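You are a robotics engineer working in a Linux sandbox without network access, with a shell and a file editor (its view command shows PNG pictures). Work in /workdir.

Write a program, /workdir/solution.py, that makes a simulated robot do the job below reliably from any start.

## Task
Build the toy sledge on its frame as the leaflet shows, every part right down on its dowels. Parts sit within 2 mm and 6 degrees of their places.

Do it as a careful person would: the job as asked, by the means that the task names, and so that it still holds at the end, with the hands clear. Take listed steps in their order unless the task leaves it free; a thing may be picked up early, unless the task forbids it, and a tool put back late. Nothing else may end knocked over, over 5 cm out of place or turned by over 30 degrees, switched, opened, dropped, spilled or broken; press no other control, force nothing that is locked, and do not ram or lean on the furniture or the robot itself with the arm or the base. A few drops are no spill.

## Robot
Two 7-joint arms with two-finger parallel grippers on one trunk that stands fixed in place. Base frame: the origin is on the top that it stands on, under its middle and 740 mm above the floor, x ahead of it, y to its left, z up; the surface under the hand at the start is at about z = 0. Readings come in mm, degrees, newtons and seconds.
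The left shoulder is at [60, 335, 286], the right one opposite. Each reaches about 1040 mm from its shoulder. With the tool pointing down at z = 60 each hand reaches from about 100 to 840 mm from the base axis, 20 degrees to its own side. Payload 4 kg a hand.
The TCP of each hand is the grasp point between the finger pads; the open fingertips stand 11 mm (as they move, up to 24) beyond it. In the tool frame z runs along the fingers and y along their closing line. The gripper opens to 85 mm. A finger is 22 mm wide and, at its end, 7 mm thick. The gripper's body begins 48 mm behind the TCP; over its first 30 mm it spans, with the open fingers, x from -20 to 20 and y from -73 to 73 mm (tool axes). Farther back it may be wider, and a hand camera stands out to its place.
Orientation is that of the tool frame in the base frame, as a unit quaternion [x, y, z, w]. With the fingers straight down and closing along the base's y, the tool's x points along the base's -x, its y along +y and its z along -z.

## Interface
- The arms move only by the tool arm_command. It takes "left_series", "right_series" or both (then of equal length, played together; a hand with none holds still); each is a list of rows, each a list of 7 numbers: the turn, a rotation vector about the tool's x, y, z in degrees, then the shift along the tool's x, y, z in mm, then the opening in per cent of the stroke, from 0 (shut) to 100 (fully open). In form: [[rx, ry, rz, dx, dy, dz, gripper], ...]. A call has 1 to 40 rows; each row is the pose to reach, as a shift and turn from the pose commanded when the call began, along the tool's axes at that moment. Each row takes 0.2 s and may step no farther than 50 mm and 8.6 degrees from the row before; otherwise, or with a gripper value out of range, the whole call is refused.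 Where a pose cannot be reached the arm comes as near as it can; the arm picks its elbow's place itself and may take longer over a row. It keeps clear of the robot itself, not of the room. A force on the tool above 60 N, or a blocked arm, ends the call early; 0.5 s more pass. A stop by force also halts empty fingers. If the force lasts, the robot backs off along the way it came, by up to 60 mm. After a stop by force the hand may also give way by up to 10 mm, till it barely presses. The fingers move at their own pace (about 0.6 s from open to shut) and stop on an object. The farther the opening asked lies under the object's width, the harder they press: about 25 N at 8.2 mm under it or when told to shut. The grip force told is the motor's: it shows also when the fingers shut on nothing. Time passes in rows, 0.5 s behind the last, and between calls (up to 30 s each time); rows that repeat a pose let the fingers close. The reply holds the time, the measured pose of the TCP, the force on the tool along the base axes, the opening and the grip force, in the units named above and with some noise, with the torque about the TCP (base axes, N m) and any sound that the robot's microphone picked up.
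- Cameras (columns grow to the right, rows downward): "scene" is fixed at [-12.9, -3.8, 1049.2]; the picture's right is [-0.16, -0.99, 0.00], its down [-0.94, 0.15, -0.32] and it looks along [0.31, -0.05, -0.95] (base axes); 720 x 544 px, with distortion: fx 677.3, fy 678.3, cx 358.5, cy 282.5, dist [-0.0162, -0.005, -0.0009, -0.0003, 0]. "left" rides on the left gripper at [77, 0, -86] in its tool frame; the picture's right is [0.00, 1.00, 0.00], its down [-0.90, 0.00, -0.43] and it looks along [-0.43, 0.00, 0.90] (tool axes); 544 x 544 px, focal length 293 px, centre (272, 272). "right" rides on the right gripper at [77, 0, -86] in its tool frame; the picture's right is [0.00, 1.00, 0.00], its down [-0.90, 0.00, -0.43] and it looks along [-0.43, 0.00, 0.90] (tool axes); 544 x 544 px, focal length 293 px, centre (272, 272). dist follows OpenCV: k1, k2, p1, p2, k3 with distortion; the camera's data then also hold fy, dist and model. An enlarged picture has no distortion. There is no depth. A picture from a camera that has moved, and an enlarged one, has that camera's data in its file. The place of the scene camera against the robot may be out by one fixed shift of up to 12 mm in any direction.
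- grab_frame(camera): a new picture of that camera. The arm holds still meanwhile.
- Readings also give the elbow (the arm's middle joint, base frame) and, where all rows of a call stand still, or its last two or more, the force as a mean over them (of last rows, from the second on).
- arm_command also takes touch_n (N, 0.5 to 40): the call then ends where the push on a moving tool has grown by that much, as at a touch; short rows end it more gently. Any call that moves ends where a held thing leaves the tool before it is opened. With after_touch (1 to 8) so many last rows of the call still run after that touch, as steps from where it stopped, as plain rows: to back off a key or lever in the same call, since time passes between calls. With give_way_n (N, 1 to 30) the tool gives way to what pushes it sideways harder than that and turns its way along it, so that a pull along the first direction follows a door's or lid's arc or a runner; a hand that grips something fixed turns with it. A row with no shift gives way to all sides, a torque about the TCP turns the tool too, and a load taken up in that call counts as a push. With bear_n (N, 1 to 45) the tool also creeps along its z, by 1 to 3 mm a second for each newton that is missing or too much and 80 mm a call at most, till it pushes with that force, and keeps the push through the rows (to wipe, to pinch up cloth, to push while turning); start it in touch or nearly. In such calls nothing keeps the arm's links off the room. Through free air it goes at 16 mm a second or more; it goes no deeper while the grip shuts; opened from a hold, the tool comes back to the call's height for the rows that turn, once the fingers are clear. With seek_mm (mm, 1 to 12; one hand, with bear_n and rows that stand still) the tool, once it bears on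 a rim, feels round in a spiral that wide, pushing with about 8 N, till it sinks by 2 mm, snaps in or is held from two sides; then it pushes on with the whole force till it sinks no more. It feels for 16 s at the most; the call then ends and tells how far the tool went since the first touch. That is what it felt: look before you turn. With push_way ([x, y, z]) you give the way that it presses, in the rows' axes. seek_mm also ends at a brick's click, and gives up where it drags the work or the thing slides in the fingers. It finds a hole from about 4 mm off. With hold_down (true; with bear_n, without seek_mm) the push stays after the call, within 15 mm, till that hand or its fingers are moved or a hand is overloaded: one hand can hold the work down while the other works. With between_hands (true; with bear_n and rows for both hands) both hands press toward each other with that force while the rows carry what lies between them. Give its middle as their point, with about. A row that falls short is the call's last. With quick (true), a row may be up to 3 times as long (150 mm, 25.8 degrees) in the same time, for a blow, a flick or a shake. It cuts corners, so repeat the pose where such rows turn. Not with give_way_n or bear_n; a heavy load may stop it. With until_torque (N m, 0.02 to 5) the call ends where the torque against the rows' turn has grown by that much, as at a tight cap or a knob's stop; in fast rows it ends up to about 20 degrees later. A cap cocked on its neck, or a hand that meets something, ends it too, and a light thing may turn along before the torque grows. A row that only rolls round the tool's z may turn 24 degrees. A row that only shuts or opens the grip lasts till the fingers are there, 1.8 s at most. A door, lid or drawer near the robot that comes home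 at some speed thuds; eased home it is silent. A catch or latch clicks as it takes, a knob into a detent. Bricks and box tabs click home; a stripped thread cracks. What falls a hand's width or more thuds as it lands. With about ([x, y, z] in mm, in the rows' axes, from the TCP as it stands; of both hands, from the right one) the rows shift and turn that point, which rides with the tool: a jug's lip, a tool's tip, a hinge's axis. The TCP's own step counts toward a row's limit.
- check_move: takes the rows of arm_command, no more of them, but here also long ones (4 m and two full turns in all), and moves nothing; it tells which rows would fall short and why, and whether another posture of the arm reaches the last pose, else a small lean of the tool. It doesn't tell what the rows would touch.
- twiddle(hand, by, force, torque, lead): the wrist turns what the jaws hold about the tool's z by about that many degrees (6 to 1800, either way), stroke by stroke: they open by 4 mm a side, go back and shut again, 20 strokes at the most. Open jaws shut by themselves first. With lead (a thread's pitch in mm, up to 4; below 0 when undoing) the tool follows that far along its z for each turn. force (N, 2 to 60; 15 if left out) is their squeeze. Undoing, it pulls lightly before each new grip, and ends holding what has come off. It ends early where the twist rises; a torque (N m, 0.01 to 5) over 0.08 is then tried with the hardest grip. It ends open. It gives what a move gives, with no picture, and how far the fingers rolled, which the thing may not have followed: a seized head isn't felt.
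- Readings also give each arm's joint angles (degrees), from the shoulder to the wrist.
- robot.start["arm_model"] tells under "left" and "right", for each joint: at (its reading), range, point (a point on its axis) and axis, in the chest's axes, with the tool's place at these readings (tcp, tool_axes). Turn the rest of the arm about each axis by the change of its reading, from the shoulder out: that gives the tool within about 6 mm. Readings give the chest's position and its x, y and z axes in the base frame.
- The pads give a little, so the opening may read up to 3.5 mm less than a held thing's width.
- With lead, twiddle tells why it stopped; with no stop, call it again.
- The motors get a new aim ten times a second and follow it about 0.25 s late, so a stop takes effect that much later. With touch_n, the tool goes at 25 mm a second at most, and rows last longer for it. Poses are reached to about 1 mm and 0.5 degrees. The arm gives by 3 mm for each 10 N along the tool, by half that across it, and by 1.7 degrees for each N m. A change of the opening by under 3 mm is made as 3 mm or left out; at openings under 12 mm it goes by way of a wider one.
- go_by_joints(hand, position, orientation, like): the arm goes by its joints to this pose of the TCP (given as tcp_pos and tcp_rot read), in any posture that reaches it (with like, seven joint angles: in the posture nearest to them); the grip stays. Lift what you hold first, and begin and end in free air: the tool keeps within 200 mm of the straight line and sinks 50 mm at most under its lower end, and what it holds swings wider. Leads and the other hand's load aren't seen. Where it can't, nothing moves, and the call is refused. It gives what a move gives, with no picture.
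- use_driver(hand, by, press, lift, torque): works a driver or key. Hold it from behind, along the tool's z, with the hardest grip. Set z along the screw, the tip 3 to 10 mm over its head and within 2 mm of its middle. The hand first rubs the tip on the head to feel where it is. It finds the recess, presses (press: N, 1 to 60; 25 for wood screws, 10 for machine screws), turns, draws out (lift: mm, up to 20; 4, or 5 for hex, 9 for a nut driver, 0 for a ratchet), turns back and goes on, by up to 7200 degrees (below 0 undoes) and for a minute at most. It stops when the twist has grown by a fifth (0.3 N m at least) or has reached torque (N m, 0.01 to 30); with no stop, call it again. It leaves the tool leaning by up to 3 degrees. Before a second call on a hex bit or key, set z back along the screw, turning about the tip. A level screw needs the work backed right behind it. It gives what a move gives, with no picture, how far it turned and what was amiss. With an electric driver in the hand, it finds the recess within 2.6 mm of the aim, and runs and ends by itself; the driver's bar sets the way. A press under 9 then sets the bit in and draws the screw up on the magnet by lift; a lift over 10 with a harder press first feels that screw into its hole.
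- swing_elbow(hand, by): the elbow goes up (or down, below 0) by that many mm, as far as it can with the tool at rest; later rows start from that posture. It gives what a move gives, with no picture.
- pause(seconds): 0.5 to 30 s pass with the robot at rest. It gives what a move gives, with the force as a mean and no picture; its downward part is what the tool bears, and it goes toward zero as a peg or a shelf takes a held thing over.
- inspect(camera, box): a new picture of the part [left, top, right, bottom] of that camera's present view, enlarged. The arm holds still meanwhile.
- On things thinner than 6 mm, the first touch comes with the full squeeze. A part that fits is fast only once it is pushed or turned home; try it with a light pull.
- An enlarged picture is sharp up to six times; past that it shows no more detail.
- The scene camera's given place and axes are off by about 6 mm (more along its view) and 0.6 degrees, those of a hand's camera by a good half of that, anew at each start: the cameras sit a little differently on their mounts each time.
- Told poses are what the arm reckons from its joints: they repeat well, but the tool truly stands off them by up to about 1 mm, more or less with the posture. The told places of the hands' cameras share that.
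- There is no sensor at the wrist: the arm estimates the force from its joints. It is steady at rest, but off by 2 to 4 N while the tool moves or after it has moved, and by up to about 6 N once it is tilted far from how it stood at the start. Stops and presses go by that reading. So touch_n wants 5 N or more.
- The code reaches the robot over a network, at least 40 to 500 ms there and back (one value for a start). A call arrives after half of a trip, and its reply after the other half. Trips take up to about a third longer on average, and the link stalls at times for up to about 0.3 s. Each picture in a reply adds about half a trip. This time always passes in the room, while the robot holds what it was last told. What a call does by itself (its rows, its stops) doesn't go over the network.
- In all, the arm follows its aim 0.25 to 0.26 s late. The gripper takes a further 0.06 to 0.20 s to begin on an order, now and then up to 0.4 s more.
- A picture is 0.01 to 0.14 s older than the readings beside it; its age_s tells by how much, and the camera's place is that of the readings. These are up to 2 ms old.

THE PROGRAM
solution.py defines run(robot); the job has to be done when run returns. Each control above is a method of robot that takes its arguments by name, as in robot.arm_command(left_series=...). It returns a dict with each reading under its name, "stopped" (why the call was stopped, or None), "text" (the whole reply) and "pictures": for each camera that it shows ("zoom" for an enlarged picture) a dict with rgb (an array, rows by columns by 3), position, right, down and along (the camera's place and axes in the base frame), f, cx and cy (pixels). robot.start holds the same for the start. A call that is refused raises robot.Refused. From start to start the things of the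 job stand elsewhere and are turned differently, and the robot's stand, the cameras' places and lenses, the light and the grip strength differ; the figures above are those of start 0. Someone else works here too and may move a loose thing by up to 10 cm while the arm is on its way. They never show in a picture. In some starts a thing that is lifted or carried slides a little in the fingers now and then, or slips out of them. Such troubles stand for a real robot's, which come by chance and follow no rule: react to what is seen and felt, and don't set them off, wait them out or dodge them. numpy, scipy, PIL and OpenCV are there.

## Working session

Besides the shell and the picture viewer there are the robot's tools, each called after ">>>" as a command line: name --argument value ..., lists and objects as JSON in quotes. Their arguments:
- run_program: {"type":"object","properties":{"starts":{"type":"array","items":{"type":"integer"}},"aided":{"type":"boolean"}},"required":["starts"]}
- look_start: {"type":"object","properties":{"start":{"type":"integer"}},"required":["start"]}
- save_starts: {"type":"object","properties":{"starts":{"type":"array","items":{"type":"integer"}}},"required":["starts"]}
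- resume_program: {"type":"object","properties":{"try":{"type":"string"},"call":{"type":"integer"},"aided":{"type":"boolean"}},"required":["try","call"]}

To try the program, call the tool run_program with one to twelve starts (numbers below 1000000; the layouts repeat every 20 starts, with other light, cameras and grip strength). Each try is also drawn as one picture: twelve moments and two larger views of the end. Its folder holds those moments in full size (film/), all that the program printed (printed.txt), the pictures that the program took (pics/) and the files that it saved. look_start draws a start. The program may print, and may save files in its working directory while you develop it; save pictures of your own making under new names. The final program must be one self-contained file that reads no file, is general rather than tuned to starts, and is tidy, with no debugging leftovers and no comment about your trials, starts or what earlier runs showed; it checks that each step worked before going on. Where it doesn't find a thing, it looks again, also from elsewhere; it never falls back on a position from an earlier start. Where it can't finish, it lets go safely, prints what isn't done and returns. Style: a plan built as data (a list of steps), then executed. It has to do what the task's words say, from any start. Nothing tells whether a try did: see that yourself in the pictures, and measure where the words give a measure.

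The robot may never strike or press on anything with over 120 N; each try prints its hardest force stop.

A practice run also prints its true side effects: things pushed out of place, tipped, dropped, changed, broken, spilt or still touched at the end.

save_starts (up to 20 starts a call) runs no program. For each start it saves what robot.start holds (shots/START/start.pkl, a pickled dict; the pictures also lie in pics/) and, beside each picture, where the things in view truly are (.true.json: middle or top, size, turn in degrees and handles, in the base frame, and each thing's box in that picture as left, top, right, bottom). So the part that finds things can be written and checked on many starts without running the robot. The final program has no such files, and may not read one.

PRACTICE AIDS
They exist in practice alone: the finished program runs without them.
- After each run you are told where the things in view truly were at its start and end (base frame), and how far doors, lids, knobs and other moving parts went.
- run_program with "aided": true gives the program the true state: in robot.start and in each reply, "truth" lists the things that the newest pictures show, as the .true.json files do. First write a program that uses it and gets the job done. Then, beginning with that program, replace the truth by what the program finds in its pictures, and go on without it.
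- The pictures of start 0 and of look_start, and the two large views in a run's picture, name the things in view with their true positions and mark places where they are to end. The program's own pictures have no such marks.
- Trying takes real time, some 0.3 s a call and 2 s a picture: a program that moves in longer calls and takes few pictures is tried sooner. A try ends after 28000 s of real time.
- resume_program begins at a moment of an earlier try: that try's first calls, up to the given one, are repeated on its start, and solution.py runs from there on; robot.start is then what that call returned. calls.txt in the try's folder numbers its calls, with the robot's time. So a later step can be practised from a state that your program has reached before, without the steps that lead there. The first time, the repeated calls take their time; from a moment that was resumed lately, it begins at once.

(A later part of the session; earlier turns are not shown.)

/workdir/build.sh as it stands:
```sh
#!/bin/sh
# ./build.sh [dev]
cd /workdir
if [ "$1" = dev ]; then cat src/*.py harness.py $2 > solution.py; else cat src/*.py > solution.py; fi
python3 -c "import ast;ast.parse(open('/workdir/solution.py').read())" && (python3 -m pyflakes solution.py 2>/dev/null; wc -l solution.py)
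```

```bash
cd /workdir; cat src/h_arm.py harness.py
```

```text
# ----------------------------------------------------------------------------------------------
# Moving an arm, and looking through its camera
# ----------------------------------------------------------------------------------------------

class Setback(Exception):
    """Something did not go as planned; the step may be tried again."""


class Impasse(Setback):
    """A setback after everything was tried that could be, so that trying again holds little hope."""


def camera_of(picture):
    axes = np.c_[picture["right"], picture["down"], picture["along"]]
    return pose_of(picture["position"], Rotation.from_matrix(axes).as_matrix())


def between(start, end, stride=40.0, spin=7.8):
    """Evenly spaced poses on the straight way from start to end, the end included."""
    distance, angle = gap_between(start, end)
    count = max(1, int(np.ceil(max(distance / stride, angle / spin))))
    step = step_between(start, end)
    return [nudged(start, step * k / count) for k in range(1, count + 1)]


def drawn_back(tool, rise):
    """The tool's pose so much higher, and drawn back a little along the fingers."""
    way = Z - 0.6 * tool[:3, 2]
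    return shifted(tool, way * rise / way[2])


class Arm:
    PICTURE = 544
    TOUCH = 8.0  # N
    WAVER, UNSETTLED = doubt(0.22, 0.5), doubt(0.3, 1.0)  # of the tool about its aim; of the aim after a stop
    TRANSIT_LEVELS = (90.0, 130.0, 185.0, 290.0)  # of the lowest point of the hand and its load
    TRANSIT_MARGINS = (18.0, 9.0)
    DETOURS = np.random.default_rng(1).normal(size=(40, 7)) * np.outer(np.linspace(10, 40, 40), (1, 0.6, 0.3, 1, 1, 1, 1))

    def __init__(self, robot, name, world):
        self.robot, self.name, self.world, self.other = robot, name, world, None
        self.kinematics = Kinematics(robot.start["arm_model"][name], np.array(robot.start["chest position"]))
        self.side = np.sign(self.kinematics.base[1])
        self.offset = np.zeros(3)  # from the camera's told places to the true ones
        self.bias = np.zeros(3)  # from the tool's told places to those that go with the camera's
        self.mount = None  # the told camera in the tool's axes
        self.correction = np.eye(4)  # the true camera in the told one's axes
        self.pairs = []  # told poses of the tool and the camera
        self.read(robot.start)
        self.aim = self.pose  # the commanded pose, as far as it is known
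        self.aim_doubt = self.UNSETTLED
        self.asked = STROKE  # the commanded opening
        self.load = None  # the Way in which it holds a part
        self.calibrated = self.parked = False
        picture = robot.start["pictures"][name]
        self.lens = picture["f"], np.array([picture["cx"], picture["cy"]])
        self.note_camera(picture)

    def read(self, reply):
        self.told = pose_of(reply[self.name + "_tcp_pos"], Rotation.from_quat(reply[self.name + "_tcp_rot"]).as_matrix())
        self.pose = shifted(self.told, self.bias + self.offset)
        self.joints = np.array(reply[self.name + "_joint angles"], float)
        self.opening = reply[self.name + "_gripper_width"]
        self.force = np.array(reply[self.name + "_ft_force"], float)

    def holds(self):
        return self.load is not None and -4.0 < self.opening - self.load.hold.width < 2.0

    @property
    def held(self):
        """The pose of the part in the fingers."""
        return self.pose @ self.load.grip

    # Looking

    def note_camera(self, picture):
        """Learns from a picture's data how the camera's told pose goes with the tool's."""
        self.pairs.append((self.told, camera_of(picture)))
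        rows = np.vstack([np.c_[np.eye(3), tool[:3, :3]] for tool, _ in self.pairs] + [0.25 * np.eye(3, 6)])
        gaps = np.concatenate([camera[:3, 3] - tool[:3, 3] for tool, camera in self.pairs] + [np.zeros(3)])
        bias, position = np.split(np.linalg.lstsq(rows, gaps, rcond=None)[0], 2)
        rotation = Rotation.from_matrix([tool[:3, :3].T @ camera[:3, :3] for tool, camera in self.pairs]).mean()
        self.aim, self.bias, self.mount = shifted(self.aim, bias - self.bias), bias, pose_of(position, rotation.as_matrix())
        self.pose = shifted(camera_of(picture), self.offset) @ inverse(self.mount)

    def calibrate(self, correction, offset):
        self.correction, self.offset, self.calibrated = correction, offset, True
        self.pose, self.aim = shifted(self.pose, offset), shifted(self.aim, offset)

    def view_of(self, picture, opening=None):
        told = shifted(camera_of(picture), self.offset)
        hand = hand_shape(round(self.opening if opening is None else opening))
        return View(picture, told @ self.correction, hand.at(told @ inverse(self.mount))[:-1])

    def look(self, points=None, margin=12.0):
        """A picture, enlarged to show the points and so many mm round them."""
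        if points is None:
            picture = self.robot.grab_frame(camera=self.name)["pictures"][self.name]
        else:
            focal, middle = self.lens
            local = carry(inverse(self.pose @ self.mount @ self.correction), points)
            depth = np.maximum(local[:, 2:], 30)
            pixels = np.clip(local[:, :2] / depth * focal + middle, 0, self.PICTURE)
            half = np.clip(np.ptp(pixels, axis=0).max() / 2 + margin * focal / np.median(depth), 48, self.PICTURE / 2)
            centre = np.clip((pixels.min(0) + pixels.max(0)) / 2, half, self.PICTURE - half)
            frame = [int(value) for value in np.r_[centre - half, centre + half]]
            picture = self.robot.inspect(camera=self.name, box=frame)["pictures"]["zoom"]
        self.note_camera(picture)
        return self.view_of(picture)

    def viewpoint(self, target, distance, axes, offset=10.0):
        """The tool pose with these axes that sees the target so many degrees clear of the middle
        of the picture, on the side away from the fingers."""
        mount = self.mount
        ray = axes @ mount[:3, :3] @ turn(X, offset) @ Z
        return pose_of(np.asarray(target) - distance * ray - axes @ mount[:3, 3], axes)

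    def viewpoints(self, target, distance, slant, without=(), unlike=()):
        """Tool poses that see the target at about this slant, the handiest first. Those come last
        that would see it from the same side as one of some earlier views."""
        poses = [self.viewpoint(target, distance, pointing_down(yaw, 15 - slant + more)) for yaw in range(0, 360, 30) for more in (0, 18)]
        costs = self.kinematics.effort(self.joints, self.postures(poses)) + np.tile([0, 0.8], 12)
        around, shapes, blockers = self.surroundings(), self.shapes(), self.world.blockers(without)
        for k in np.flatnonzero(np.isfinite(costs)):
            eye = (poses[k] @ self.mount)[:3, 3]
            costs[k] += sum(max(0, min(2 * slant, 65) - angle_between(eye - target, view.eye - target)) / 6 for view in unlike)
            costs[k] += 9 * is_hidden(target, eye, blockers) if min(around.room(poses[k], shapes)) > 10 else np.inf
        return [poses[k] for k in np.argsort(costs)[:np.isfinite(costs).sum()]]

    # Room

    def capsules(self):
        """The arm and its hand as (start, end, radius)."""
        (tool,), (points,), _ = self.kinematics.forward(self.joints)
        chain = [self.kinematics.base, points[1], points[3], points[5]]
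        hand = (carry(tool, (20, 0, -140)), carry(tool, (10, 0, -40)), 90.0)
        return [(a, b, LINK_RADIUS) for a, b in zip(chain, chain[1:])] + [(points[5], hand[0], LINK_RADIUS), hand]

    def surroundings(self, without=(), level=0.0):
        base = self.kinematics.base
        column = [(base, base + (0, 0, 200), 44.0), (base + (0, 0, 260), base + (0, 0, 300), 60.0)]
        held = [self.load.part] if self.load else []
        return Surroundings(self.world, column + self.other.capsules(), [*without, *held], level)

    def shapes(self, opening=None):
        """The hand and its load in the tool's axes."""
        shapes = [hand_shape(round(self.opening if opening is None else opening))]
        if self.load:
            corners = self.load.part.kind.shape.corners
            shapes.append(Shape([Solid(carry(self.load.grip, box(*zip(corners.min(0), corners.max(0))).points))], spacing=4))
        return shapes

    def posture_is_good(self, joints, share=1.0):
        """Whether each posture is within range, away from a straight wrist, and clear of the room."""
        joints = np.atleast_2d(joints)
        points = self.kinematics.forward(joints)[1]
        links = [points[:, 3] + along * (points[:, end] - points[:, 3]) for end, along in ((5, 0), (5, 0.5), (5, 1), (1, 0.4))]
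        capsules = self.other.capsules()
        clear = np.min([self.world.from_fixtures(link, capsules) for link in links], axis=0) > LINK_RADIUS + 12 * share
        return clear & self.kinematics.within_range(joints, share) & (joints[:, 5] > 14 * share) & (points[:, 3, 2] > 400)

    def postures(self, targets):
        """A good posture for each target, or NaN where there is none."""
        targets = np.array(targets).reshape(-1, 4, 4)
        found = np.full((len(targets), 7), np.nan)
        for swivel in (0.0, 25.0, -25.0):
            left = np.flatnonzero(np.isnan(found[:, 0]))
            if len(left):
                joints, reached = self.kinematics.solve(targets[left], swivel)
                good = reached & self.posture_is_good(joints)
                found[left[good]] = joints[good]
        return found

    def rehearse(self, poses, joints):
        """The posture in which rows through the poses would end, or None if they would not do."""
        track = [np.atleast_2d(joints)]
        for pose in poses:
            joints, reached = self.kinematics.follow(pose[None], track[-1])
            if not reached[0]:
                return None
            track.append(joints)
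        good = self.posture_is_good(np.vstack(track), 0.4)
        return track[-1][0] if good[-1] and good[good.argmax():].all() and good.argmax() < 4 else None

    # Moving

    def command(self, poses, opening=None, **options):
        """Runs rows through the poses; returns why they were stopped, if they were."""
        self.parked = False
        self.asked = self.asked if opening is None else float(np.clip(opening, 0, STROKE))
        poses = list(poses)
        while poses:
            rows = []
            for pose in poses[:40]:
                local = inverse(self.aim) @ pose
                spin = Rotation.from_matrix(local[:3, :3]).as_rotvec(degrees=True)
                if rows and (np.linalg.norm(spin) > 175 or np.linalg.norm(spin - rows[-1][:3]) > 8.55):
                    break
                rows.append([*spin.tolist(), *local[:3, 3].tolist(), self.asked / STROKE * 100])
            reply = self.robot.arm_command(**{self.name + "_series": rows}, **options)
            self.read(reply)
            if reply["stopped"]:
                ends = [self.aim] + poses[:len(rows)]
                self.take_aim_from_pose()
                if options:
                    track = [pose for a, b in zip(ends, ends[1:]) for pose in between(a, b, 0.25, 0.25)]
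                    self.aim = min(track, key=lambda pose: np.linalg.norm(pose - self.pose))
                return reply["stopped"]
            lever = np.eye(6)
            lever[3:, :3] = np.cross(np.eye(3), poses[len(rows) - 1][:3, 3] - self.aim[:3, 3]).T
            self.aim_doubt = lever @ self.aim_doubt @ lever.T + 0.02 * self.WAVER
            self.aim, poses = poses[len(rows) - 1], poses[len(rows):]
        return None

    def take_aim_from_pose(self):
        self.aim, self.aim_doubt = self.pose, self.UNSETTLED

    def glide(self, poses, opening=None):
        """Runs rows through free air. Where the tool then is tells what pose was truly commanded,
        which a Kalman filter keeps track of."""
        target = poses[-1]
        stopped = self.command(poses, opening)
        if not stopped and gap_between(target, self.pose)[0] > 3.0:
            stopped = self.command([target] * 2)
        if not stopped and 3.0 < gap_between(target, self.pose)[0] < 15 and np.linalg.norm(self.force) < 8:
            self.take_aim_from_pose()
            stopped = self.command(between(self.aim, target))
        if stopped or np.greater(gap_between(target, self.pose), (4.0, 3.0)).any():
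            self.take_aim_from_pose()
            raise Setback(f"the {self.name} arm did not get where it was sent ({stopped or 'it fell short'})")
        gain = self.aim_doubt @ np.linalg.inv(self.aim_doubt + self.WAVER)
        self.aim = nudged(self.aim, gain @ step_between(self.aim, self.pose))
        self.aim_doubt = self.aim_doubt - gain @ self.aim_doubt

    def move(self, target, opening=None, stride=30.0):
        """A short straight move."""
        self.glide(between(self.aim, target, stride), opening)

    def feel_to(self, target, stride=2.0):
        """Goes straight toward the target till it meets something; returns how far short it ends.
        The force reading wavers on the move, so a touch counts only if it comes twice in one place."""
        for count in range(4):
            before = self.pose
            stopped = self.command(between(self.aim, target, stride), touch_n=self.TOUCH)
            left = gap_between(target, self.pose)[0]
            if not stopped or left < 2.5 or count and gap_between(before, self.pose)[0] < 1.5 or self.load and not self.holds():
                break
        return left

    def grip(self, opening):
        self.command([self.aim], opening)

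    def by_joints(self, target, joints):
        self.parked = False
        try:
            reply = self.robot.go_by_joints(hand=self.name, position=(target[:3, 3] - self.bias - self.offset).tolist(), like=joints.tolist(),
                                            orientation=Rotation.from_matrix(target[:3, :3]).as_quat().tolist())
        except self.robot.Refused as refusal:
            raise Setback(f"the {self.name} arm could not change its posture") from refusal
        self.read(reply)
        self.take_aim_from_pose()
        if reply["stopped"]:
            raise Setback(f"the {self.name} arm was stopped on its way ({reply['stopped']})")

    def is_clear(self, poses, around, shapes, margin):
        """Whether the way through the poses is clear; toward its ends it may be as tight as they are."""
        poses = [poses[0]] + [pose for a, b in zip(poses, poses[1:]) for pose in between(a, b, margin + 6)]
        gone = np.cumsum([0] + [np.dot(gap_between(a, b), (1, 2)) for a, b in zip(poses, poses[1:])])
        first, last = (0.7 * min(around.room(pose, shapes)) - 0.5 for pose in (poses[0], poses[-1]))
        needs = np.minimum(first + 0.25 * np.maximum(0, gone - 50), last + 0.25 * np.maximum(0, gone[-1] - gone - 50))
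        order = np.argsort(np.minimum(gone, gone[-1] - gone))
        return all(min(around.room(poses[k], shapes)) >= min(needs[k], margin) for k in order)

    def way_between(self, first, last):
        """The tool's poses, a row apart, as the joints go evenly from one (pose, posture) to the other."""
        shares = np.linspace(0, 1, 61)
        dense = self.kinematics.forward(first[1] + shares[:, None] * (last[1] - first[1]))[0]
        misses = step_between(dense[0], first[0]), step_between(dense[-1], last[0])
        dense = [nudged(pose, (1 - share) * misses[0] + share * misses[1]) for pose, share in zip(dense, shares)]
        effort = np.cumsum([0] + [max(np.divide(gap_between(a, b), (44, 7.6))) for a, b in zip(dense, dense[1:])])
        marks = np.interp(np.linspace(0, effort[-1], int(effort[-1]) + 2)[1:], effort, np.arange(len(dense)))
        lower = np.minimum(marks.astype(int), len(dense) - 2)
        return [nudged(dense[k], (mark - k) * step_between(dense[k], dense[k + 1])) for k, mark in zip(lower, marks)]

    def routes(self, target, shapes):
        """Lists of (pose, posture) that lead from above the hand to above the target, the plain ones first."""
        def above(pose):
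            lowest = min(carry(pose, shape.corners)[:, 2].min() for shape in shapes)
            return [drawn_back(pose, rise) for rise in np.unique(np.maximum(0, np.array(self.TRANSIT_LEVELS) - lowest))]

        starts = [(pose, self.rehearse(between(self.aim, pose), self.joints)) for pose in above(self.aim)]
        starts = [stop for stop in starts if stop[1] is not None]
        ends = [stop for stop in zip(above(target), self.postures(above(target))) if not np.isnan(stop[1][0])]
        pairs = sorted(itertools.product(starts, ends), key=lambda pair: pair[0][0][2, 3] + pair[1][0][2, 3])
        yield from pairs
        for detour, (first, last) in zip(self.DETOURS, itertools.cycle(pairs[len(pairs) // 2:])):
            posture = (first[1] + last[1]) / 2 + detour
            if self.posture_is_good(posture)[0]:
                yield first, (self.kinematics.forward(posture)[0][0], posture), last

    def travel(self, target, opening=None, then=()):
        """Goes to the target clear of everything, in a posture that allows the poses to follow."""
        shapes = self.shapes(max(self.opening, opening or 0))
        around = self.surroundings()
        onward = [pose for a, b in zip([target, *then], then) for pose in between(a, b)]
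        direct = between(self.aim, target)
        if (gap_between(self.aim, target)[0] < 130 and self.rehearse(direct + onward, self.joints) is not None
                and self.is_clear([self.aim] + direct, around, shapes, self.TRANSIT_MARGINS[0])):
            return self.glide(direct, opening)
        for margin in self.TRANSIT_MARGINS:
            for stops in self.routes(target, shapes):
                up, down = between(self.aim, stops[0][0], 30), between(stops[-1][0], target, 30)
                rows = up + [pose for leg in zip(stops, stops[1:]) for pose in self.way_between(*leg)] + down
                if not self.is_clear([self.aim] + rows, around, shapes, margin):
                    continue
                posture = self.rehearse(rows + onward, self.joints)
                if posture is not None and abs(posture[2]) < 65:
                    return self.glide(rows, opening)
                if self.rehearse(down + onward, stops[-1][1]) is not None:
                    self.glide(up, opening)
                    for stop in stops[1:]:
                        self.by_joints(*stop)
                    return self.glide(down)
        raise Setback(f"the {self.name} arm found no clear way")

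    def visit(self, targets, opening=None):
        """Travels to the first of the targets that it can; returns whether there was one."""
        around, shapes = self.surroundings(), self.shapes(opening)
        for target, joints in zip(targets, self.postures(targets)):
            if not np.isnan(joints[0]) and min(around.room(target, shapes)) > 10:
                with contextlib.suppress(Setback):
                    self.travel(target, opening)
                    return True
        return False

    def resting_place(self):
        """A place on the arm's own side, as far out as the walls allow."""
        places = self.kinematics.base + np.array([(300, y * self.side, 270) for y in range(110, -200, -30)])
        return places[np.argmax(self.world.from_fixtures(places, []) > 150)]

    def park(self):
        """Takes the hand out of the other one's way."""
        if not self.parked:
            yaws = heading(-self.pose[:3, 0]), 180, 90 * self.side
            if not self.visit([pose_of(self.resting_place() + (x, 0, 0), pointing_down(yaw)) for x in (0, -40) for yaw in yaws]):
                raise Setback(f"the {self.name} arm found no place to wait")
            self.parked = True

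    @contextlib.contextmanager
    def imagined_parked(self):
        joints = self.joints
        if not self.parked:
            self.joints = self.kinematics.solve([pose_of(self.resting_place(), pointing_down(180))])[0][0]
        try:
            yield
        finally:
            self.joints = joints


# ---- dev harness ----
import pickle, time, traceback, os
np.set_printoptions(precision=2, suppress=True, linewidth=250)
_LOG = open('dev.txt', 'w'); _S = dict(t=0.0, n=0, calls=0, truth=None)
def _log(*a):
    print('%6.1f c%-3d' % (_S['t'], _S['calls']), *a, file=_LOG, flush=True)
def _d(step): return np.r_[np.degrees(step[:3]), step[3:]].round(2)
_T0 = time.time(); CAP = 2500
class _Cap(BaseException): pass
class _Robot:
    def __init__(s, r): s.r = r; s.start = r.start; s.Refused = r.Refused
    def __getattr__(s, name):
        def call(**kw):
            if time.time() - _T0 > CAP: raise _Cap()
            rep = getattr(s.r, name)(**kw); _S['calls'] += 1; _S['t'] = rep.get('t', _S['t'])
            if 'truth' in rep and rep['truth']: _S['truth'] = rep['truth']
            if name in ('arm_command', 'go_by_joints'):
                h = kw.get('hand') or ('left' if 'left_series' in kw else 'right')
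                opts = {k: v for k, v in kw.items() if not k.endswith('series') and k not in ('position', 'orientation', 'like', 'hand', 'push_way')}
                _log('   ', name[:3], h[0], len(kw.get(h + '_series', ())), opts or '', np.array(rep[h + '_tcp_pos']), 'F', np.array(rep[h + '_ft_force']), 'M', np.array(rep[h + '_moment']), 'w', rep[h + '_gripper_width'], rep[h + '_grasp_force'], (rep['stopped'] or '')[:90],
                     ' '.join(l for l in rep['text'].split('\n') if l.strip() and not l.startswith(('left_', 'right_', 'chest', 't:', 'left joints', 'right joints', 'stopped in')))[:260])
            return rep
        return call
_look = Arm.look
def look(self, *a, **k):
    v = _look(self, *a, **k); v.n = _S['n'] = _S['n'] + 1
    v.meta = dict(arm=self.name, tool=self.pose, opening=self.opening, truth=_S['truth'], call=_S['calls'], frame=self.world.frame, board=self.world.board, leaflet=self.world.leaflet,
                  parts=[(p.kind.name, p.pose, p.place) for p in self.world.parts], load=self.load and (self.world.parts.index(self.load.part), self.load.grip), mount=self.mount, correction=self.correction, offset=self.offset)
    pickle.dump(dict(pic=dict(rgb=v.rgb, f=v.focal, cx=v.middle[0] + .5, cy=v.middle[1] + .5), camera=v.camera, hand_pose=v.hand[0][1], **v.meta), open('v%03d.pkl' % v.n, 'wb'))
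    _log('  look', v.n, self.name[0], 'f=%.0f' % v.focal)
    return v
Arm.look = look
_measure = measure
def measure(shape, guess, views, covariance, blockers=()):
    f = _measure(shape, guess, views, covariance, blockers)
    _log('  measure r%.0f' % shape.radius, [getattr(v, 'n', 0) for v in views], 'q=%.2f seen=%.0f merit=%.0f' % (f.quality, f.seen, f.merit), _d(step_between(guess, f.pose)))
    return f
_likeliest = likeliest
def likeliest(kind, spots, views, blockers):
    sc, p = _likeliest(kind, spots, views, blockers)
    _log('  likeliest', kind.name, [getattr(v, 'n', 0) for v in views], '%.2f' % sc, None if p is None else (carry(p, kind.shape.centre).round(1), round(angle_between(p[:3, 2], Z))))
    return sc, p
_choose = choose_way
def choose_way(*a, **k):
    c = _choose(*a, **k)
    if c:
        p, w = c.part, c; ds = lambda T: '%d/%d' % (heading(-T[:3, 0]), angle_between(T[:3, 2], -Z) * np.sign(T[2, 0]))
        _log(' way', p.kind.name, p.middle.round(1), w.arm.name, 'final' if w.final else 'relay', 'cost %.1f' % w.cost, ds(w.grasp), '>', ds(w.goal @ inverse(w.grip)), 'open', w.opening, w.release, 'grip', w.grip[:3, 3])
    return c
def _wrap(cls, name, show=False):
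    f = getattr(cls, name)
    def g(self, *a, **k):
        _log(name.upper(), *[getattr(x, 'part', x).kind.name for x in a if hasattr(getattr(x, 'part', x), 'kind')][:1])
        try: r = f(self, *a, **k)
        except Setback as e: _log(name, 'SETBACK', e); raise
        except Exception: _log(traceback.format_exc(limit=-4)); raise
        if show: _log(name, '->', r)
        return r
    setattr(cls, name, g)
for _n in ('approach', 'take', 'set_down', 'line_up', 'release', 'recover', 'check'): _wrap(Builder, _n)
_wrap(Builder, 'lower', True); _wrap(Builder, 'press_again')
_cmd = Arm.command
def _command(self, poses, opening=None, **o):
    r = _cmd(self, poses, opening, **o); _log('      miss', _d(step_between(list(poses)[-1], self.pose))); return r
Arm.command = _command
_sight = Builder.sight
def _sight2(self, way, f):
    s = _sight(self, way, f); _log(' sight: tool - seat', _d(step_between(s, way.arm.pose))); return s
Builder.sight = _sight2
for _n in ('calibrate', 'map_table', 'confirm', 'note_tumbled'): _wrap(Lookout, _n)
_cal = Arm.calibrate
def _calibrate(self, c, o): _log(' calibrated', self.name, _d(step_between(np.eye(4), c)), o); _cal(self, c, o)
Arm.calibrate = _calibrate
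_cs = colour_share
def colour_share(*a):
    r = _cs(*a); _log('  colour share %.2f' % r); return r
_pin = Lookout.pinpoint
def _pinpoint(self, part, views):
    r = _pin(self, part, views); _log(' pinpoint', r, part.kind.name, part.middle.round(1), 'tilt %.0f' % angle_between(part.pose[:3, 2], Z)); return r
Lookout.pinpoint = _pinpoint
_run = run
_print = print
def print(*a, **k):
    if 'file' not in k: _log('PRINT', *a); a = [str(x)[:140] for x in a]
    _print(*a, **k)
def run(robot):
    t0 = time.time()
    try: _run(_Robot(robot))
    except _Cap: print('real time cap')
    except Exception: traceback.print_exc(limit=-3); _log(traceback.format_exc())
    print('sim %.0f s, real %.0f s, %d pictures' % (_S['t'], time.time() - t0, _S['n']))
```

```bash
cd /workdir; cat src/e_find.py; cat t28.py; ls runs | tail -20
```

```text
# ----------------------------------------------------------------------------------------------
# Finding a shape in a picture
# ----------------------------------------------------------------------------------------------

def grid(xs, ys, step, z=0.0):
    points = np.stack(np.meshgrid(np.arange(*xs, step), np.arange(*ys, step), [z]), axis=-1)
    return points.reshape(-1, 3).astype(float)


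def read_at(view, image, spots, offsets):
    """The image's values at each spot (rows) shifted by each offset (columns)."""
    origins, offsets = (np.float32(points @ view.camera[:3, :3]) for points in (spots - view.eye, offsets))
    x, y, depth = (origins[:, k, None] + offsets[:, k] for k in range(3))
    scale = view.focal / np.maximum(depth, 1)
    return cv2.remap(image, x * scale + float(view.middle[0]), y * scale + float(view.middle[1]), cv2.INTER_LINEAR)


def outline_match(shape, rotation, spots, view):
    """Up to 1, how well the view's edges run along the shape's outline, on all its sides, if it is
    so turned and has its middle at each of the spots, which lie near each other."""
    middle = spots.mean(axis=0)
    index, outline = shape.seen_from(shape.centre + (view.eye - middle) @ rotation)
    index = index[outline & ~shape.on_hole[index]]
    rim = (shape.points[index] - shape.centre) @ rotation.T
    pixels = view.project(middle + rim)[0]
    along = view.project(middle + rim + 0.1 * shape.tangents[index] @ rotation.T)[0] - pixels
    order = np.argsort(np.arctan2(*np.linalg.svd(pixels - pixels.mean(axis=0), full_matrices=False)[0].T[::-1]))
    lengths = np.cumsum((np.linalg.norm(along, axis=1) * shape.lengths[index])[order])
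    chosen = order[np.searchsorted(lengths, (np.arange(48) + 0.5) / 48 * lengths[-1])]
    angles = 2 * np.arctan2(along[chosen, 1], along[chosen, 0])
    wanted = -np.c_[np.cos(angles), np.sin(angles)].reshape(4, 24) / 12
    quarters = np.einsum("nqk,qk->nq", read_at(view, view.slants, spots, rim[chosen]).reshape(-1, 4, 24), wanted)
    return 0.6 * quarters.mean(axis=1) + 0.4 * quarters.min(axis=1)


def search(shape, colour, rotations, spots, views, blockers=()):
    """The score and the pose of the likeliest place for the shape's middle among the spots.
    The colour picks out a few places, and the outline decides among them."""
    shown, promise, images = [], 0.0, []
    for view in views:
        mask = view.free_of(blockers)
        images.append(view.colours[colour] * mask)
        shown.append(view.values(mask, spots) > 0)
        promise += view.values(view.blurred(images[-1], 2) - view.blurred(images[-1], 14), spots) * shown[-1]
    shown = np.array(shown)
    counts = shown.sum(axis=0) + 0.3
    keep = np.argsort(-promise / counts)[:min(12000, np.count_nonzero(promise / counts > 0.08))]
    spots, shown, counts = spots[keep], shown[:, keep], counts[keep]
    pairs = [(view, image, visible) for view, image, visible in zip(views, images, shown) if visible.any()]
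    if not pairs:
        return 0.0, None

    rim = shape.samples(14) - shape.centre
    inner = rim * (1 - np.minimum(0.5, 10 / np.ptp(shape.corners, axis=0)))
    filled = np.zeros((len(rotations), len(spots)))
    for (view, image, visible), (row, rotation) in itertools.product(pairs, zip(filled, rotations)):
        row[visible] += read_at(view, image, spots[visible], inner @ rotation.T).mean(axis=1)
    filled /= counts
    tiles = np.floor(spots[:, :2] / (40 if len(rotations) == 1 else 100)) @ (1, 1000)
    groups = [(row[tiles == tile].max(), k, tile) for tile in np.unique(tiles) for k, row in enumerate(filled)]

    best = 0.0, None
    for most, k, tile in sorted(groups, reverse=True)[:120]:
        if most < 1.2 * best[0]:
            break
        within = np.flatnonzero((tiles == tile) & (filled[k] > 0.5 * most))
        scores = np.zeros(len(within))
        for view, _, visible in pairs:
            if visible[within].any():
                scores += outline_match(shape, rotations[k], spots[within], view) * visible[within]
        scores *= np.minimum(1, filled[k, within] / 0.65) / counts[within]
        if len(scores) and scores.max() > best[0]:
            best = scores.max(), pose_of(spots[within[scores.argmax()]] - rotations[k] @ shape.centre, rotations[k])
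    return best


def yawed(rotation, start, stop, step):
    return [turn(Z, yaw) @ rotation for yaw in np.arange(start, stop, step)]


def find_frame(views):
    """The frame's pose, from one of its beams and the edges of the rest of it, or None."""
    spots = grid((100, 750), (-500, 500), 3.0, BEAM_TOP + BEAM.centre[2])
    tried = []
    for view in views + views:
        beam = search(BEAM, "pale wood", yawed(np.eye(3), 0, 180, 5), spots, [view], tried)[1]
        if beam is None:
            continue
        fits = [measure(FRAME, beam @ pose_of((side * DOWEL_X, 0, 0)), [view], doubt((1, 1, 2), 5)) for side in (-1, 1)]
        best = max(fits, key=lambda fit: fit.merit)
        if best.quality > 0.7 and best.seen > 400:
            ways = [pose_of((*best.pose[:2, 3], BEAM_TOP), rotation)
                    for rotation in yawed(turn(Z, heading(best.pose[:3, 0])), 0, 360, 180)]
            return max(ways, key=lambda way: sum(measure(shape, pose, [other], doubt(0.7, 4), FRAME.at(way)).merit for other in views
                                                 for shape, pose in ((RUNNERS, way), (BOARD, way @ inverse(FRAME_ON_BOARD)))))
        tried += BEAM.at(beam)
    return None


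def find_leaflet(views, board):
    """The leaflet's pose behind the board, from the white along the foot of its page, or None."""
    row = np.linspace(-206, 206, 30)
    page = [(0.53 * z, y, z) for y in row for z in (3, 14)] + [(0.53 * z, y, z) for y in (-206, 206) for z in range(20, 70, 10)]
    beside = [(x, y, 0) for y in row for x in (-3, -9)] + [(0.53 * z, y, z) for y in (-216, 216) for z in range(0, 70, 8)]
    points, signs = np.array(page + beside), np.repeat([1, -1], [len(page), len(beside)])
    spots = carry(board, grid((-300, 300), (165, 300), 3.0, -BOARD_TOP))
    rotations = yawed(board[:3, :3], 78, 103, 1.5)
    scores = np.zeros((len(rotations), len(spots)))
    for view in views:
        evidence = (2 * view.colours["white"] - 1) * view.free_of([])
        for row, rotation in zip(scores, rotations):
            row += read_at(view, evidence, spots, points @ rotation.T) @ signs
    which, where = np.unravel_index(scores.argmax(), scores.shape)
    return pose_of(spots[where], rotations[which]) if scores.max() > 40 else None


def find_cloths(views, world):
    """Points on the broad red or green things beside the board."""
    spots = grid((-50, 750), (-800, 800), 10.0, 15.0)
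    spots = spots[world.past_board(spots) > 5]
    covered = np.zeros(len(spots), bool)
    for view in views:
        coloured = np.maximum(view.colours["red"], view.colours["green"]) * view.free_of(world.blockers()) > 0.4
        size = int(32 * view.ground_scale)
        broad = cv2.morphologyEx(np.uint8(coloured), cv2.MORPH_OPEN, cv2.getStructuringElement(cv2.MORPH_ELLIPSE, (size, size)))
        covered |= view.values(broad, spots) > 0
    return np.vstack([spots[covered], spots[covered] + 25 * Z])


def resting_height(shape, rotation):
    """How high the shape's middle is over the ground that it rests on."""
    return -((shape.corners - shape.centre) @ rotation[2]).min()


def likeliest(kind, spots, views, blockers):
    """The score and the pose of the likeliest part of a kind that rests on one of the spots."""
    best = 0.0, None
    for lie in [np.eye(3), *kind.other_lies]:
        upright = lie[2, 2] > 0.9
        rotations = [lie] if kind.round and upright else yawed(lie, 0, 180 if upright else 360, 280 / kind.shape.radius)
        found = search(kind.shape, kind.colour, rotations, spots + Z * resting_height(kind.shape, lie), views, blockers)
        best = max(best, found, key=lambda pair: pair[0])
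        if best[0] > kind.sure:
            break
    return best


def ball_attitude(shape, pose, views, blockers):
    """The pose of a ball with a flat and a hole, turned as the views show; as given if they do not tell."""
    def evidence(pose, spread):
        matches = [EdgeMatches(shape, pose, view, edges, 3 * spread) for view, edges in visible_edges(shape, pose, views, blockers)]
        return sum(match.residuals(pose, spread)[1].sum() - 0.35 * match.weights.sum() for match in matches)

    tilts = [turn(Z, yaw) @ turn(Y, tilt) for tilt in range(54, 180, 17) for yaw in np.arange(0, 360, 17 / np.sin(np.radians(tilt)))]
    guesses = sorted((pose_of(pose[:3, 3], tilt) for tilt in tilts), key=lambda guess: -evidence(guess, 0.9))
    fits = [measure(shape, guess, views, doubt((6, 6, 0.1), 0.4, guess[:3, :3]), blockers).pose for guess in guesses[:3]]
    choices = [(pose, 0), (pose_of(pose[:3, 3]), 2)] + [(fit, 5) for fit in fits]
    return max(choices, key=lambda choice: evidence(choice[0], 0.35) - choice[1] * len(views))[0]


def colour_evidence(view, colour, blockers, layers):
    """An image that is above zero where the colour shows on no known thing of that colour, and below
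    zero where it is missing and no known thing could hide it."""
    value = 2 * view.colours[colour] - 1
    return np.where(value > 0, value * cv2.erode(view.painted(layers) * view.free_of([]), np.ones((3, 3))), value * view.free_of(blockers))


def colour_share(kind, pose, views, blockers):
    """How much of what a view would show of a part has its colour, in the view where that is least."""
    points = carry(pose, kind.shape.centre + kind.shape.filling)
    values = [view.values(view.colours[kind.colour], points[view.shows(points, blockers)]) for view in views]
    return min((shown.mean() for shown in values if len(shown) > 0.2 * len(points)), default=0.0)


def silhouette_sums(view, image, points):
    """For rows of points that fill a shape, about the image's sum over its silhouette, in square mm."""
    pixels, depth = view.project(points)
    offsets = (pixels - pixels.mean(axis=1, keepdims=True)) * depth[..., None] / view.focal
    return sample(image, pixels).mean(axis=1) * 12 * np.sqrt(np.abs(np.linalg.det(offsets.transpose(0, 2, 1) @ offsets))) / points.shape[1]


def tumbled_guesses(kind, spots, views, blockers, layers):
    """Poses, turned any way, that would best account for the part's colour in the views. Each is
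    bred from a random crowd of poses with their middles on the likeliest of the spots."""
    images = [colour_evidence(view, kind.colour, blockers, layers) for view in views]
    promise = sum(view.values(view.blurred(image, 2), spots) for view, image in zip(views, images))
    seeds = spots[np.argsort(-promise)[:min(3000, np.count_nonzero(promise > max(0.6, 0.5 * promise.max())))]]
    random = np.random.default_rng(0)
    for _ in range(4 * (len(seeds) > 0)):
        middles, turns = random.choice(seeds, 5000), Rotation.from_quat(random.normal(size=(5000, 4)))
        for spread in np.geomspace(1, 0.08, 9):
            points = middles[:, None] + kind.shape.filling @ turns.as_matrix().transpose(0, 2, 1)
            scores = sum(silhouette_sums(view, view.blurred(image, 1 + 2 * spread), points) for view, image in zip(views, images))
            order = np.lexsort((-scores, points[..., 2].min(axis=1) < -3))
            rotation, middle, parents = turns[order[0]].as_matrix(), middles[order[0]], np.repeat(order[:60], 20)
            middles = middles[parents] + random.normal(size=(1200, 3)) * spread * kind.shape.radius / 6
            turns = Rotation.from_rotvec(random.normal(size=(1200, 3)) * spread * 0.3) * turns[parents]
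        yield pose_of(middle - rotation @ kind.shape.centre, rotation)
        seeds = seeds[np.argsort(kind.shape.depth((seeds - middle) @ rotation + kind.shape.centre))[:1 + 2 * len(seeds) // 3]]


def measure_loose(kind, guess, views, blockers, looseness=1.0):
    """Fits a part that may lean somewhat otherwise than guessed."""
    axes = guess[:3, :3]
    return measure(kind.shape, guess, views, doubt(np.multiply(kind.leans, looseness), 2.5, axes, axes @ kind.shape.centre), blockers)


def find_tumbled(kind, spots, views, blockers, layers):
    """The best fit of a part that may lie in any way, on or against other things."""
    centre, fits = kind.shape.centre, []
    for guess in tumbled_guesses(kind, spots, views, blockers, layers):
        fits += [measure_loose(kind, guess @ pose_of(centre - twist @ centre, twist), views, blockers, 1.5) for twist in kind.twists]
    fits = [measure_loose(kind, fit.pose, views, blockers, 1.5) for fit in sorted(fits, key=lambda fit: -fit.worth)[:3]]
    return max(fits, key=lambda fit: fit.worth, default=Fit(None))
import dev,sys; dev.into(globals())
# t28 RUN kind x,y,z views.. : pinpoint-like tumbled search
run=sys.argv[1]; kind=KINDS[sys.argv[2]]; hint=np.array(eval(sys.argv[3]),float); ims=[]
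for ns in sys.argv[4:]:
    vs=[logged(run,int(n)) for n in ns.split(',')]; v=vs[-1]; w=v.world
    w.parts=[p for p in w.parts if not (p.kind is kind and p.place is None and np.linalg.norm(p.middle-hint)<60)]
    spots=np.vstack([w.spots(hint,120,5)+h*Z for h in range(5,135,6)])
    t=time.time(); f=find_tumbled(kind,spots,vs,w.blockers(),w.layers(kind.colour))
    print(ns,'%.1f s'%(time.time()-t),f.pose is not None and (carry(f.pose,kind.shape.centre),f.pose[:3,2],colour_share(kind,f.pose,vs,w.blockers()),w.overlap(kind.shape,f.pose)),'q %.2f seen %d merit %d'%(f.quality,f.seen,f.merit))
    if f.pose is not None: ims.append(draw(v,[(kind.shape,f.pose)],w.blockers()))
    e=colour_evidence(v,kind.colour,w.blockers(),w.layers(kind.colour)); ims.append(cv2.cvtColor(np.uint8(127+127*e),cv2.COLOR_GRAY2BGR))
sheet(ims,'tmp/v.png',min(4,len(ims)),size=400)
010_start4
010_start5
011_start0
011_start4
011_start5
011_start9
012_start10
012_start2
012_start3
012_start6
012_start7
012_start9
013_start1
013_start11
013_start12
013_start13
013_start15
013_start16
013_start17
013_start8
```

```bash
cd /workdir; ./build.sh dev; time python3 t28.py 013_start1 post 379,20,96 63,64 63,64,67
```

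```text
2305 solution.py
63,64 5.3 s (array([388.09,  14.99,  85.41]), array([ 0.84, -0.47, -0.27]), np.float32(0.6281323), np.float64(0.0)) q 0.26 seen 354 merit 88
63,64,67 7.5 s (array([399.71,  15.19,  92.73]), array([ 0.91, -0.18,  0.38]), np.float32(0.6222639), np.float64(0.0)) q 0.22 seen 517 merit 118
real	0m14.867s
user	0m13.793s
sys	0m0.622s
```

View /workdir/tmp/v.png

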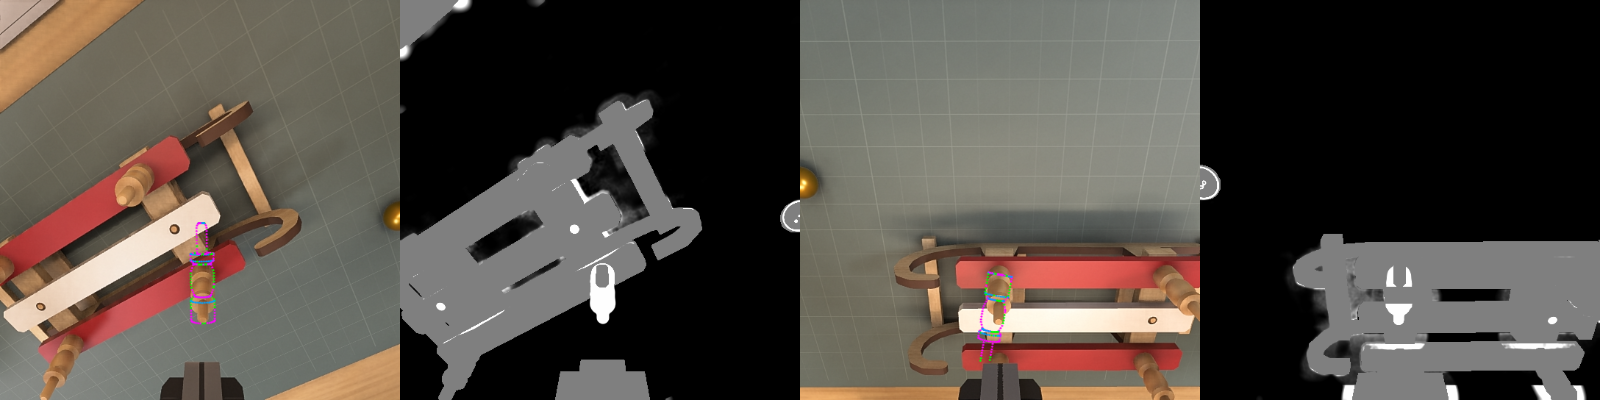

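```bash
cd /workdir; time python3 t11.py 2 10 2>&1 | tail -30
```

```text
2 re:r8 123/6>90/0 | po(relay):r35 -173/-29>-23/-29 | po:r11 156/-14>150/75 rows 589 gbj 0 76s
10 re:r15 90/-14>90/-14 | po:l15 -171/14>30/-75 rows 528 gbj 0 78s
real	2m34.665s
user	2m33.935s
sys	0m0.181s
```

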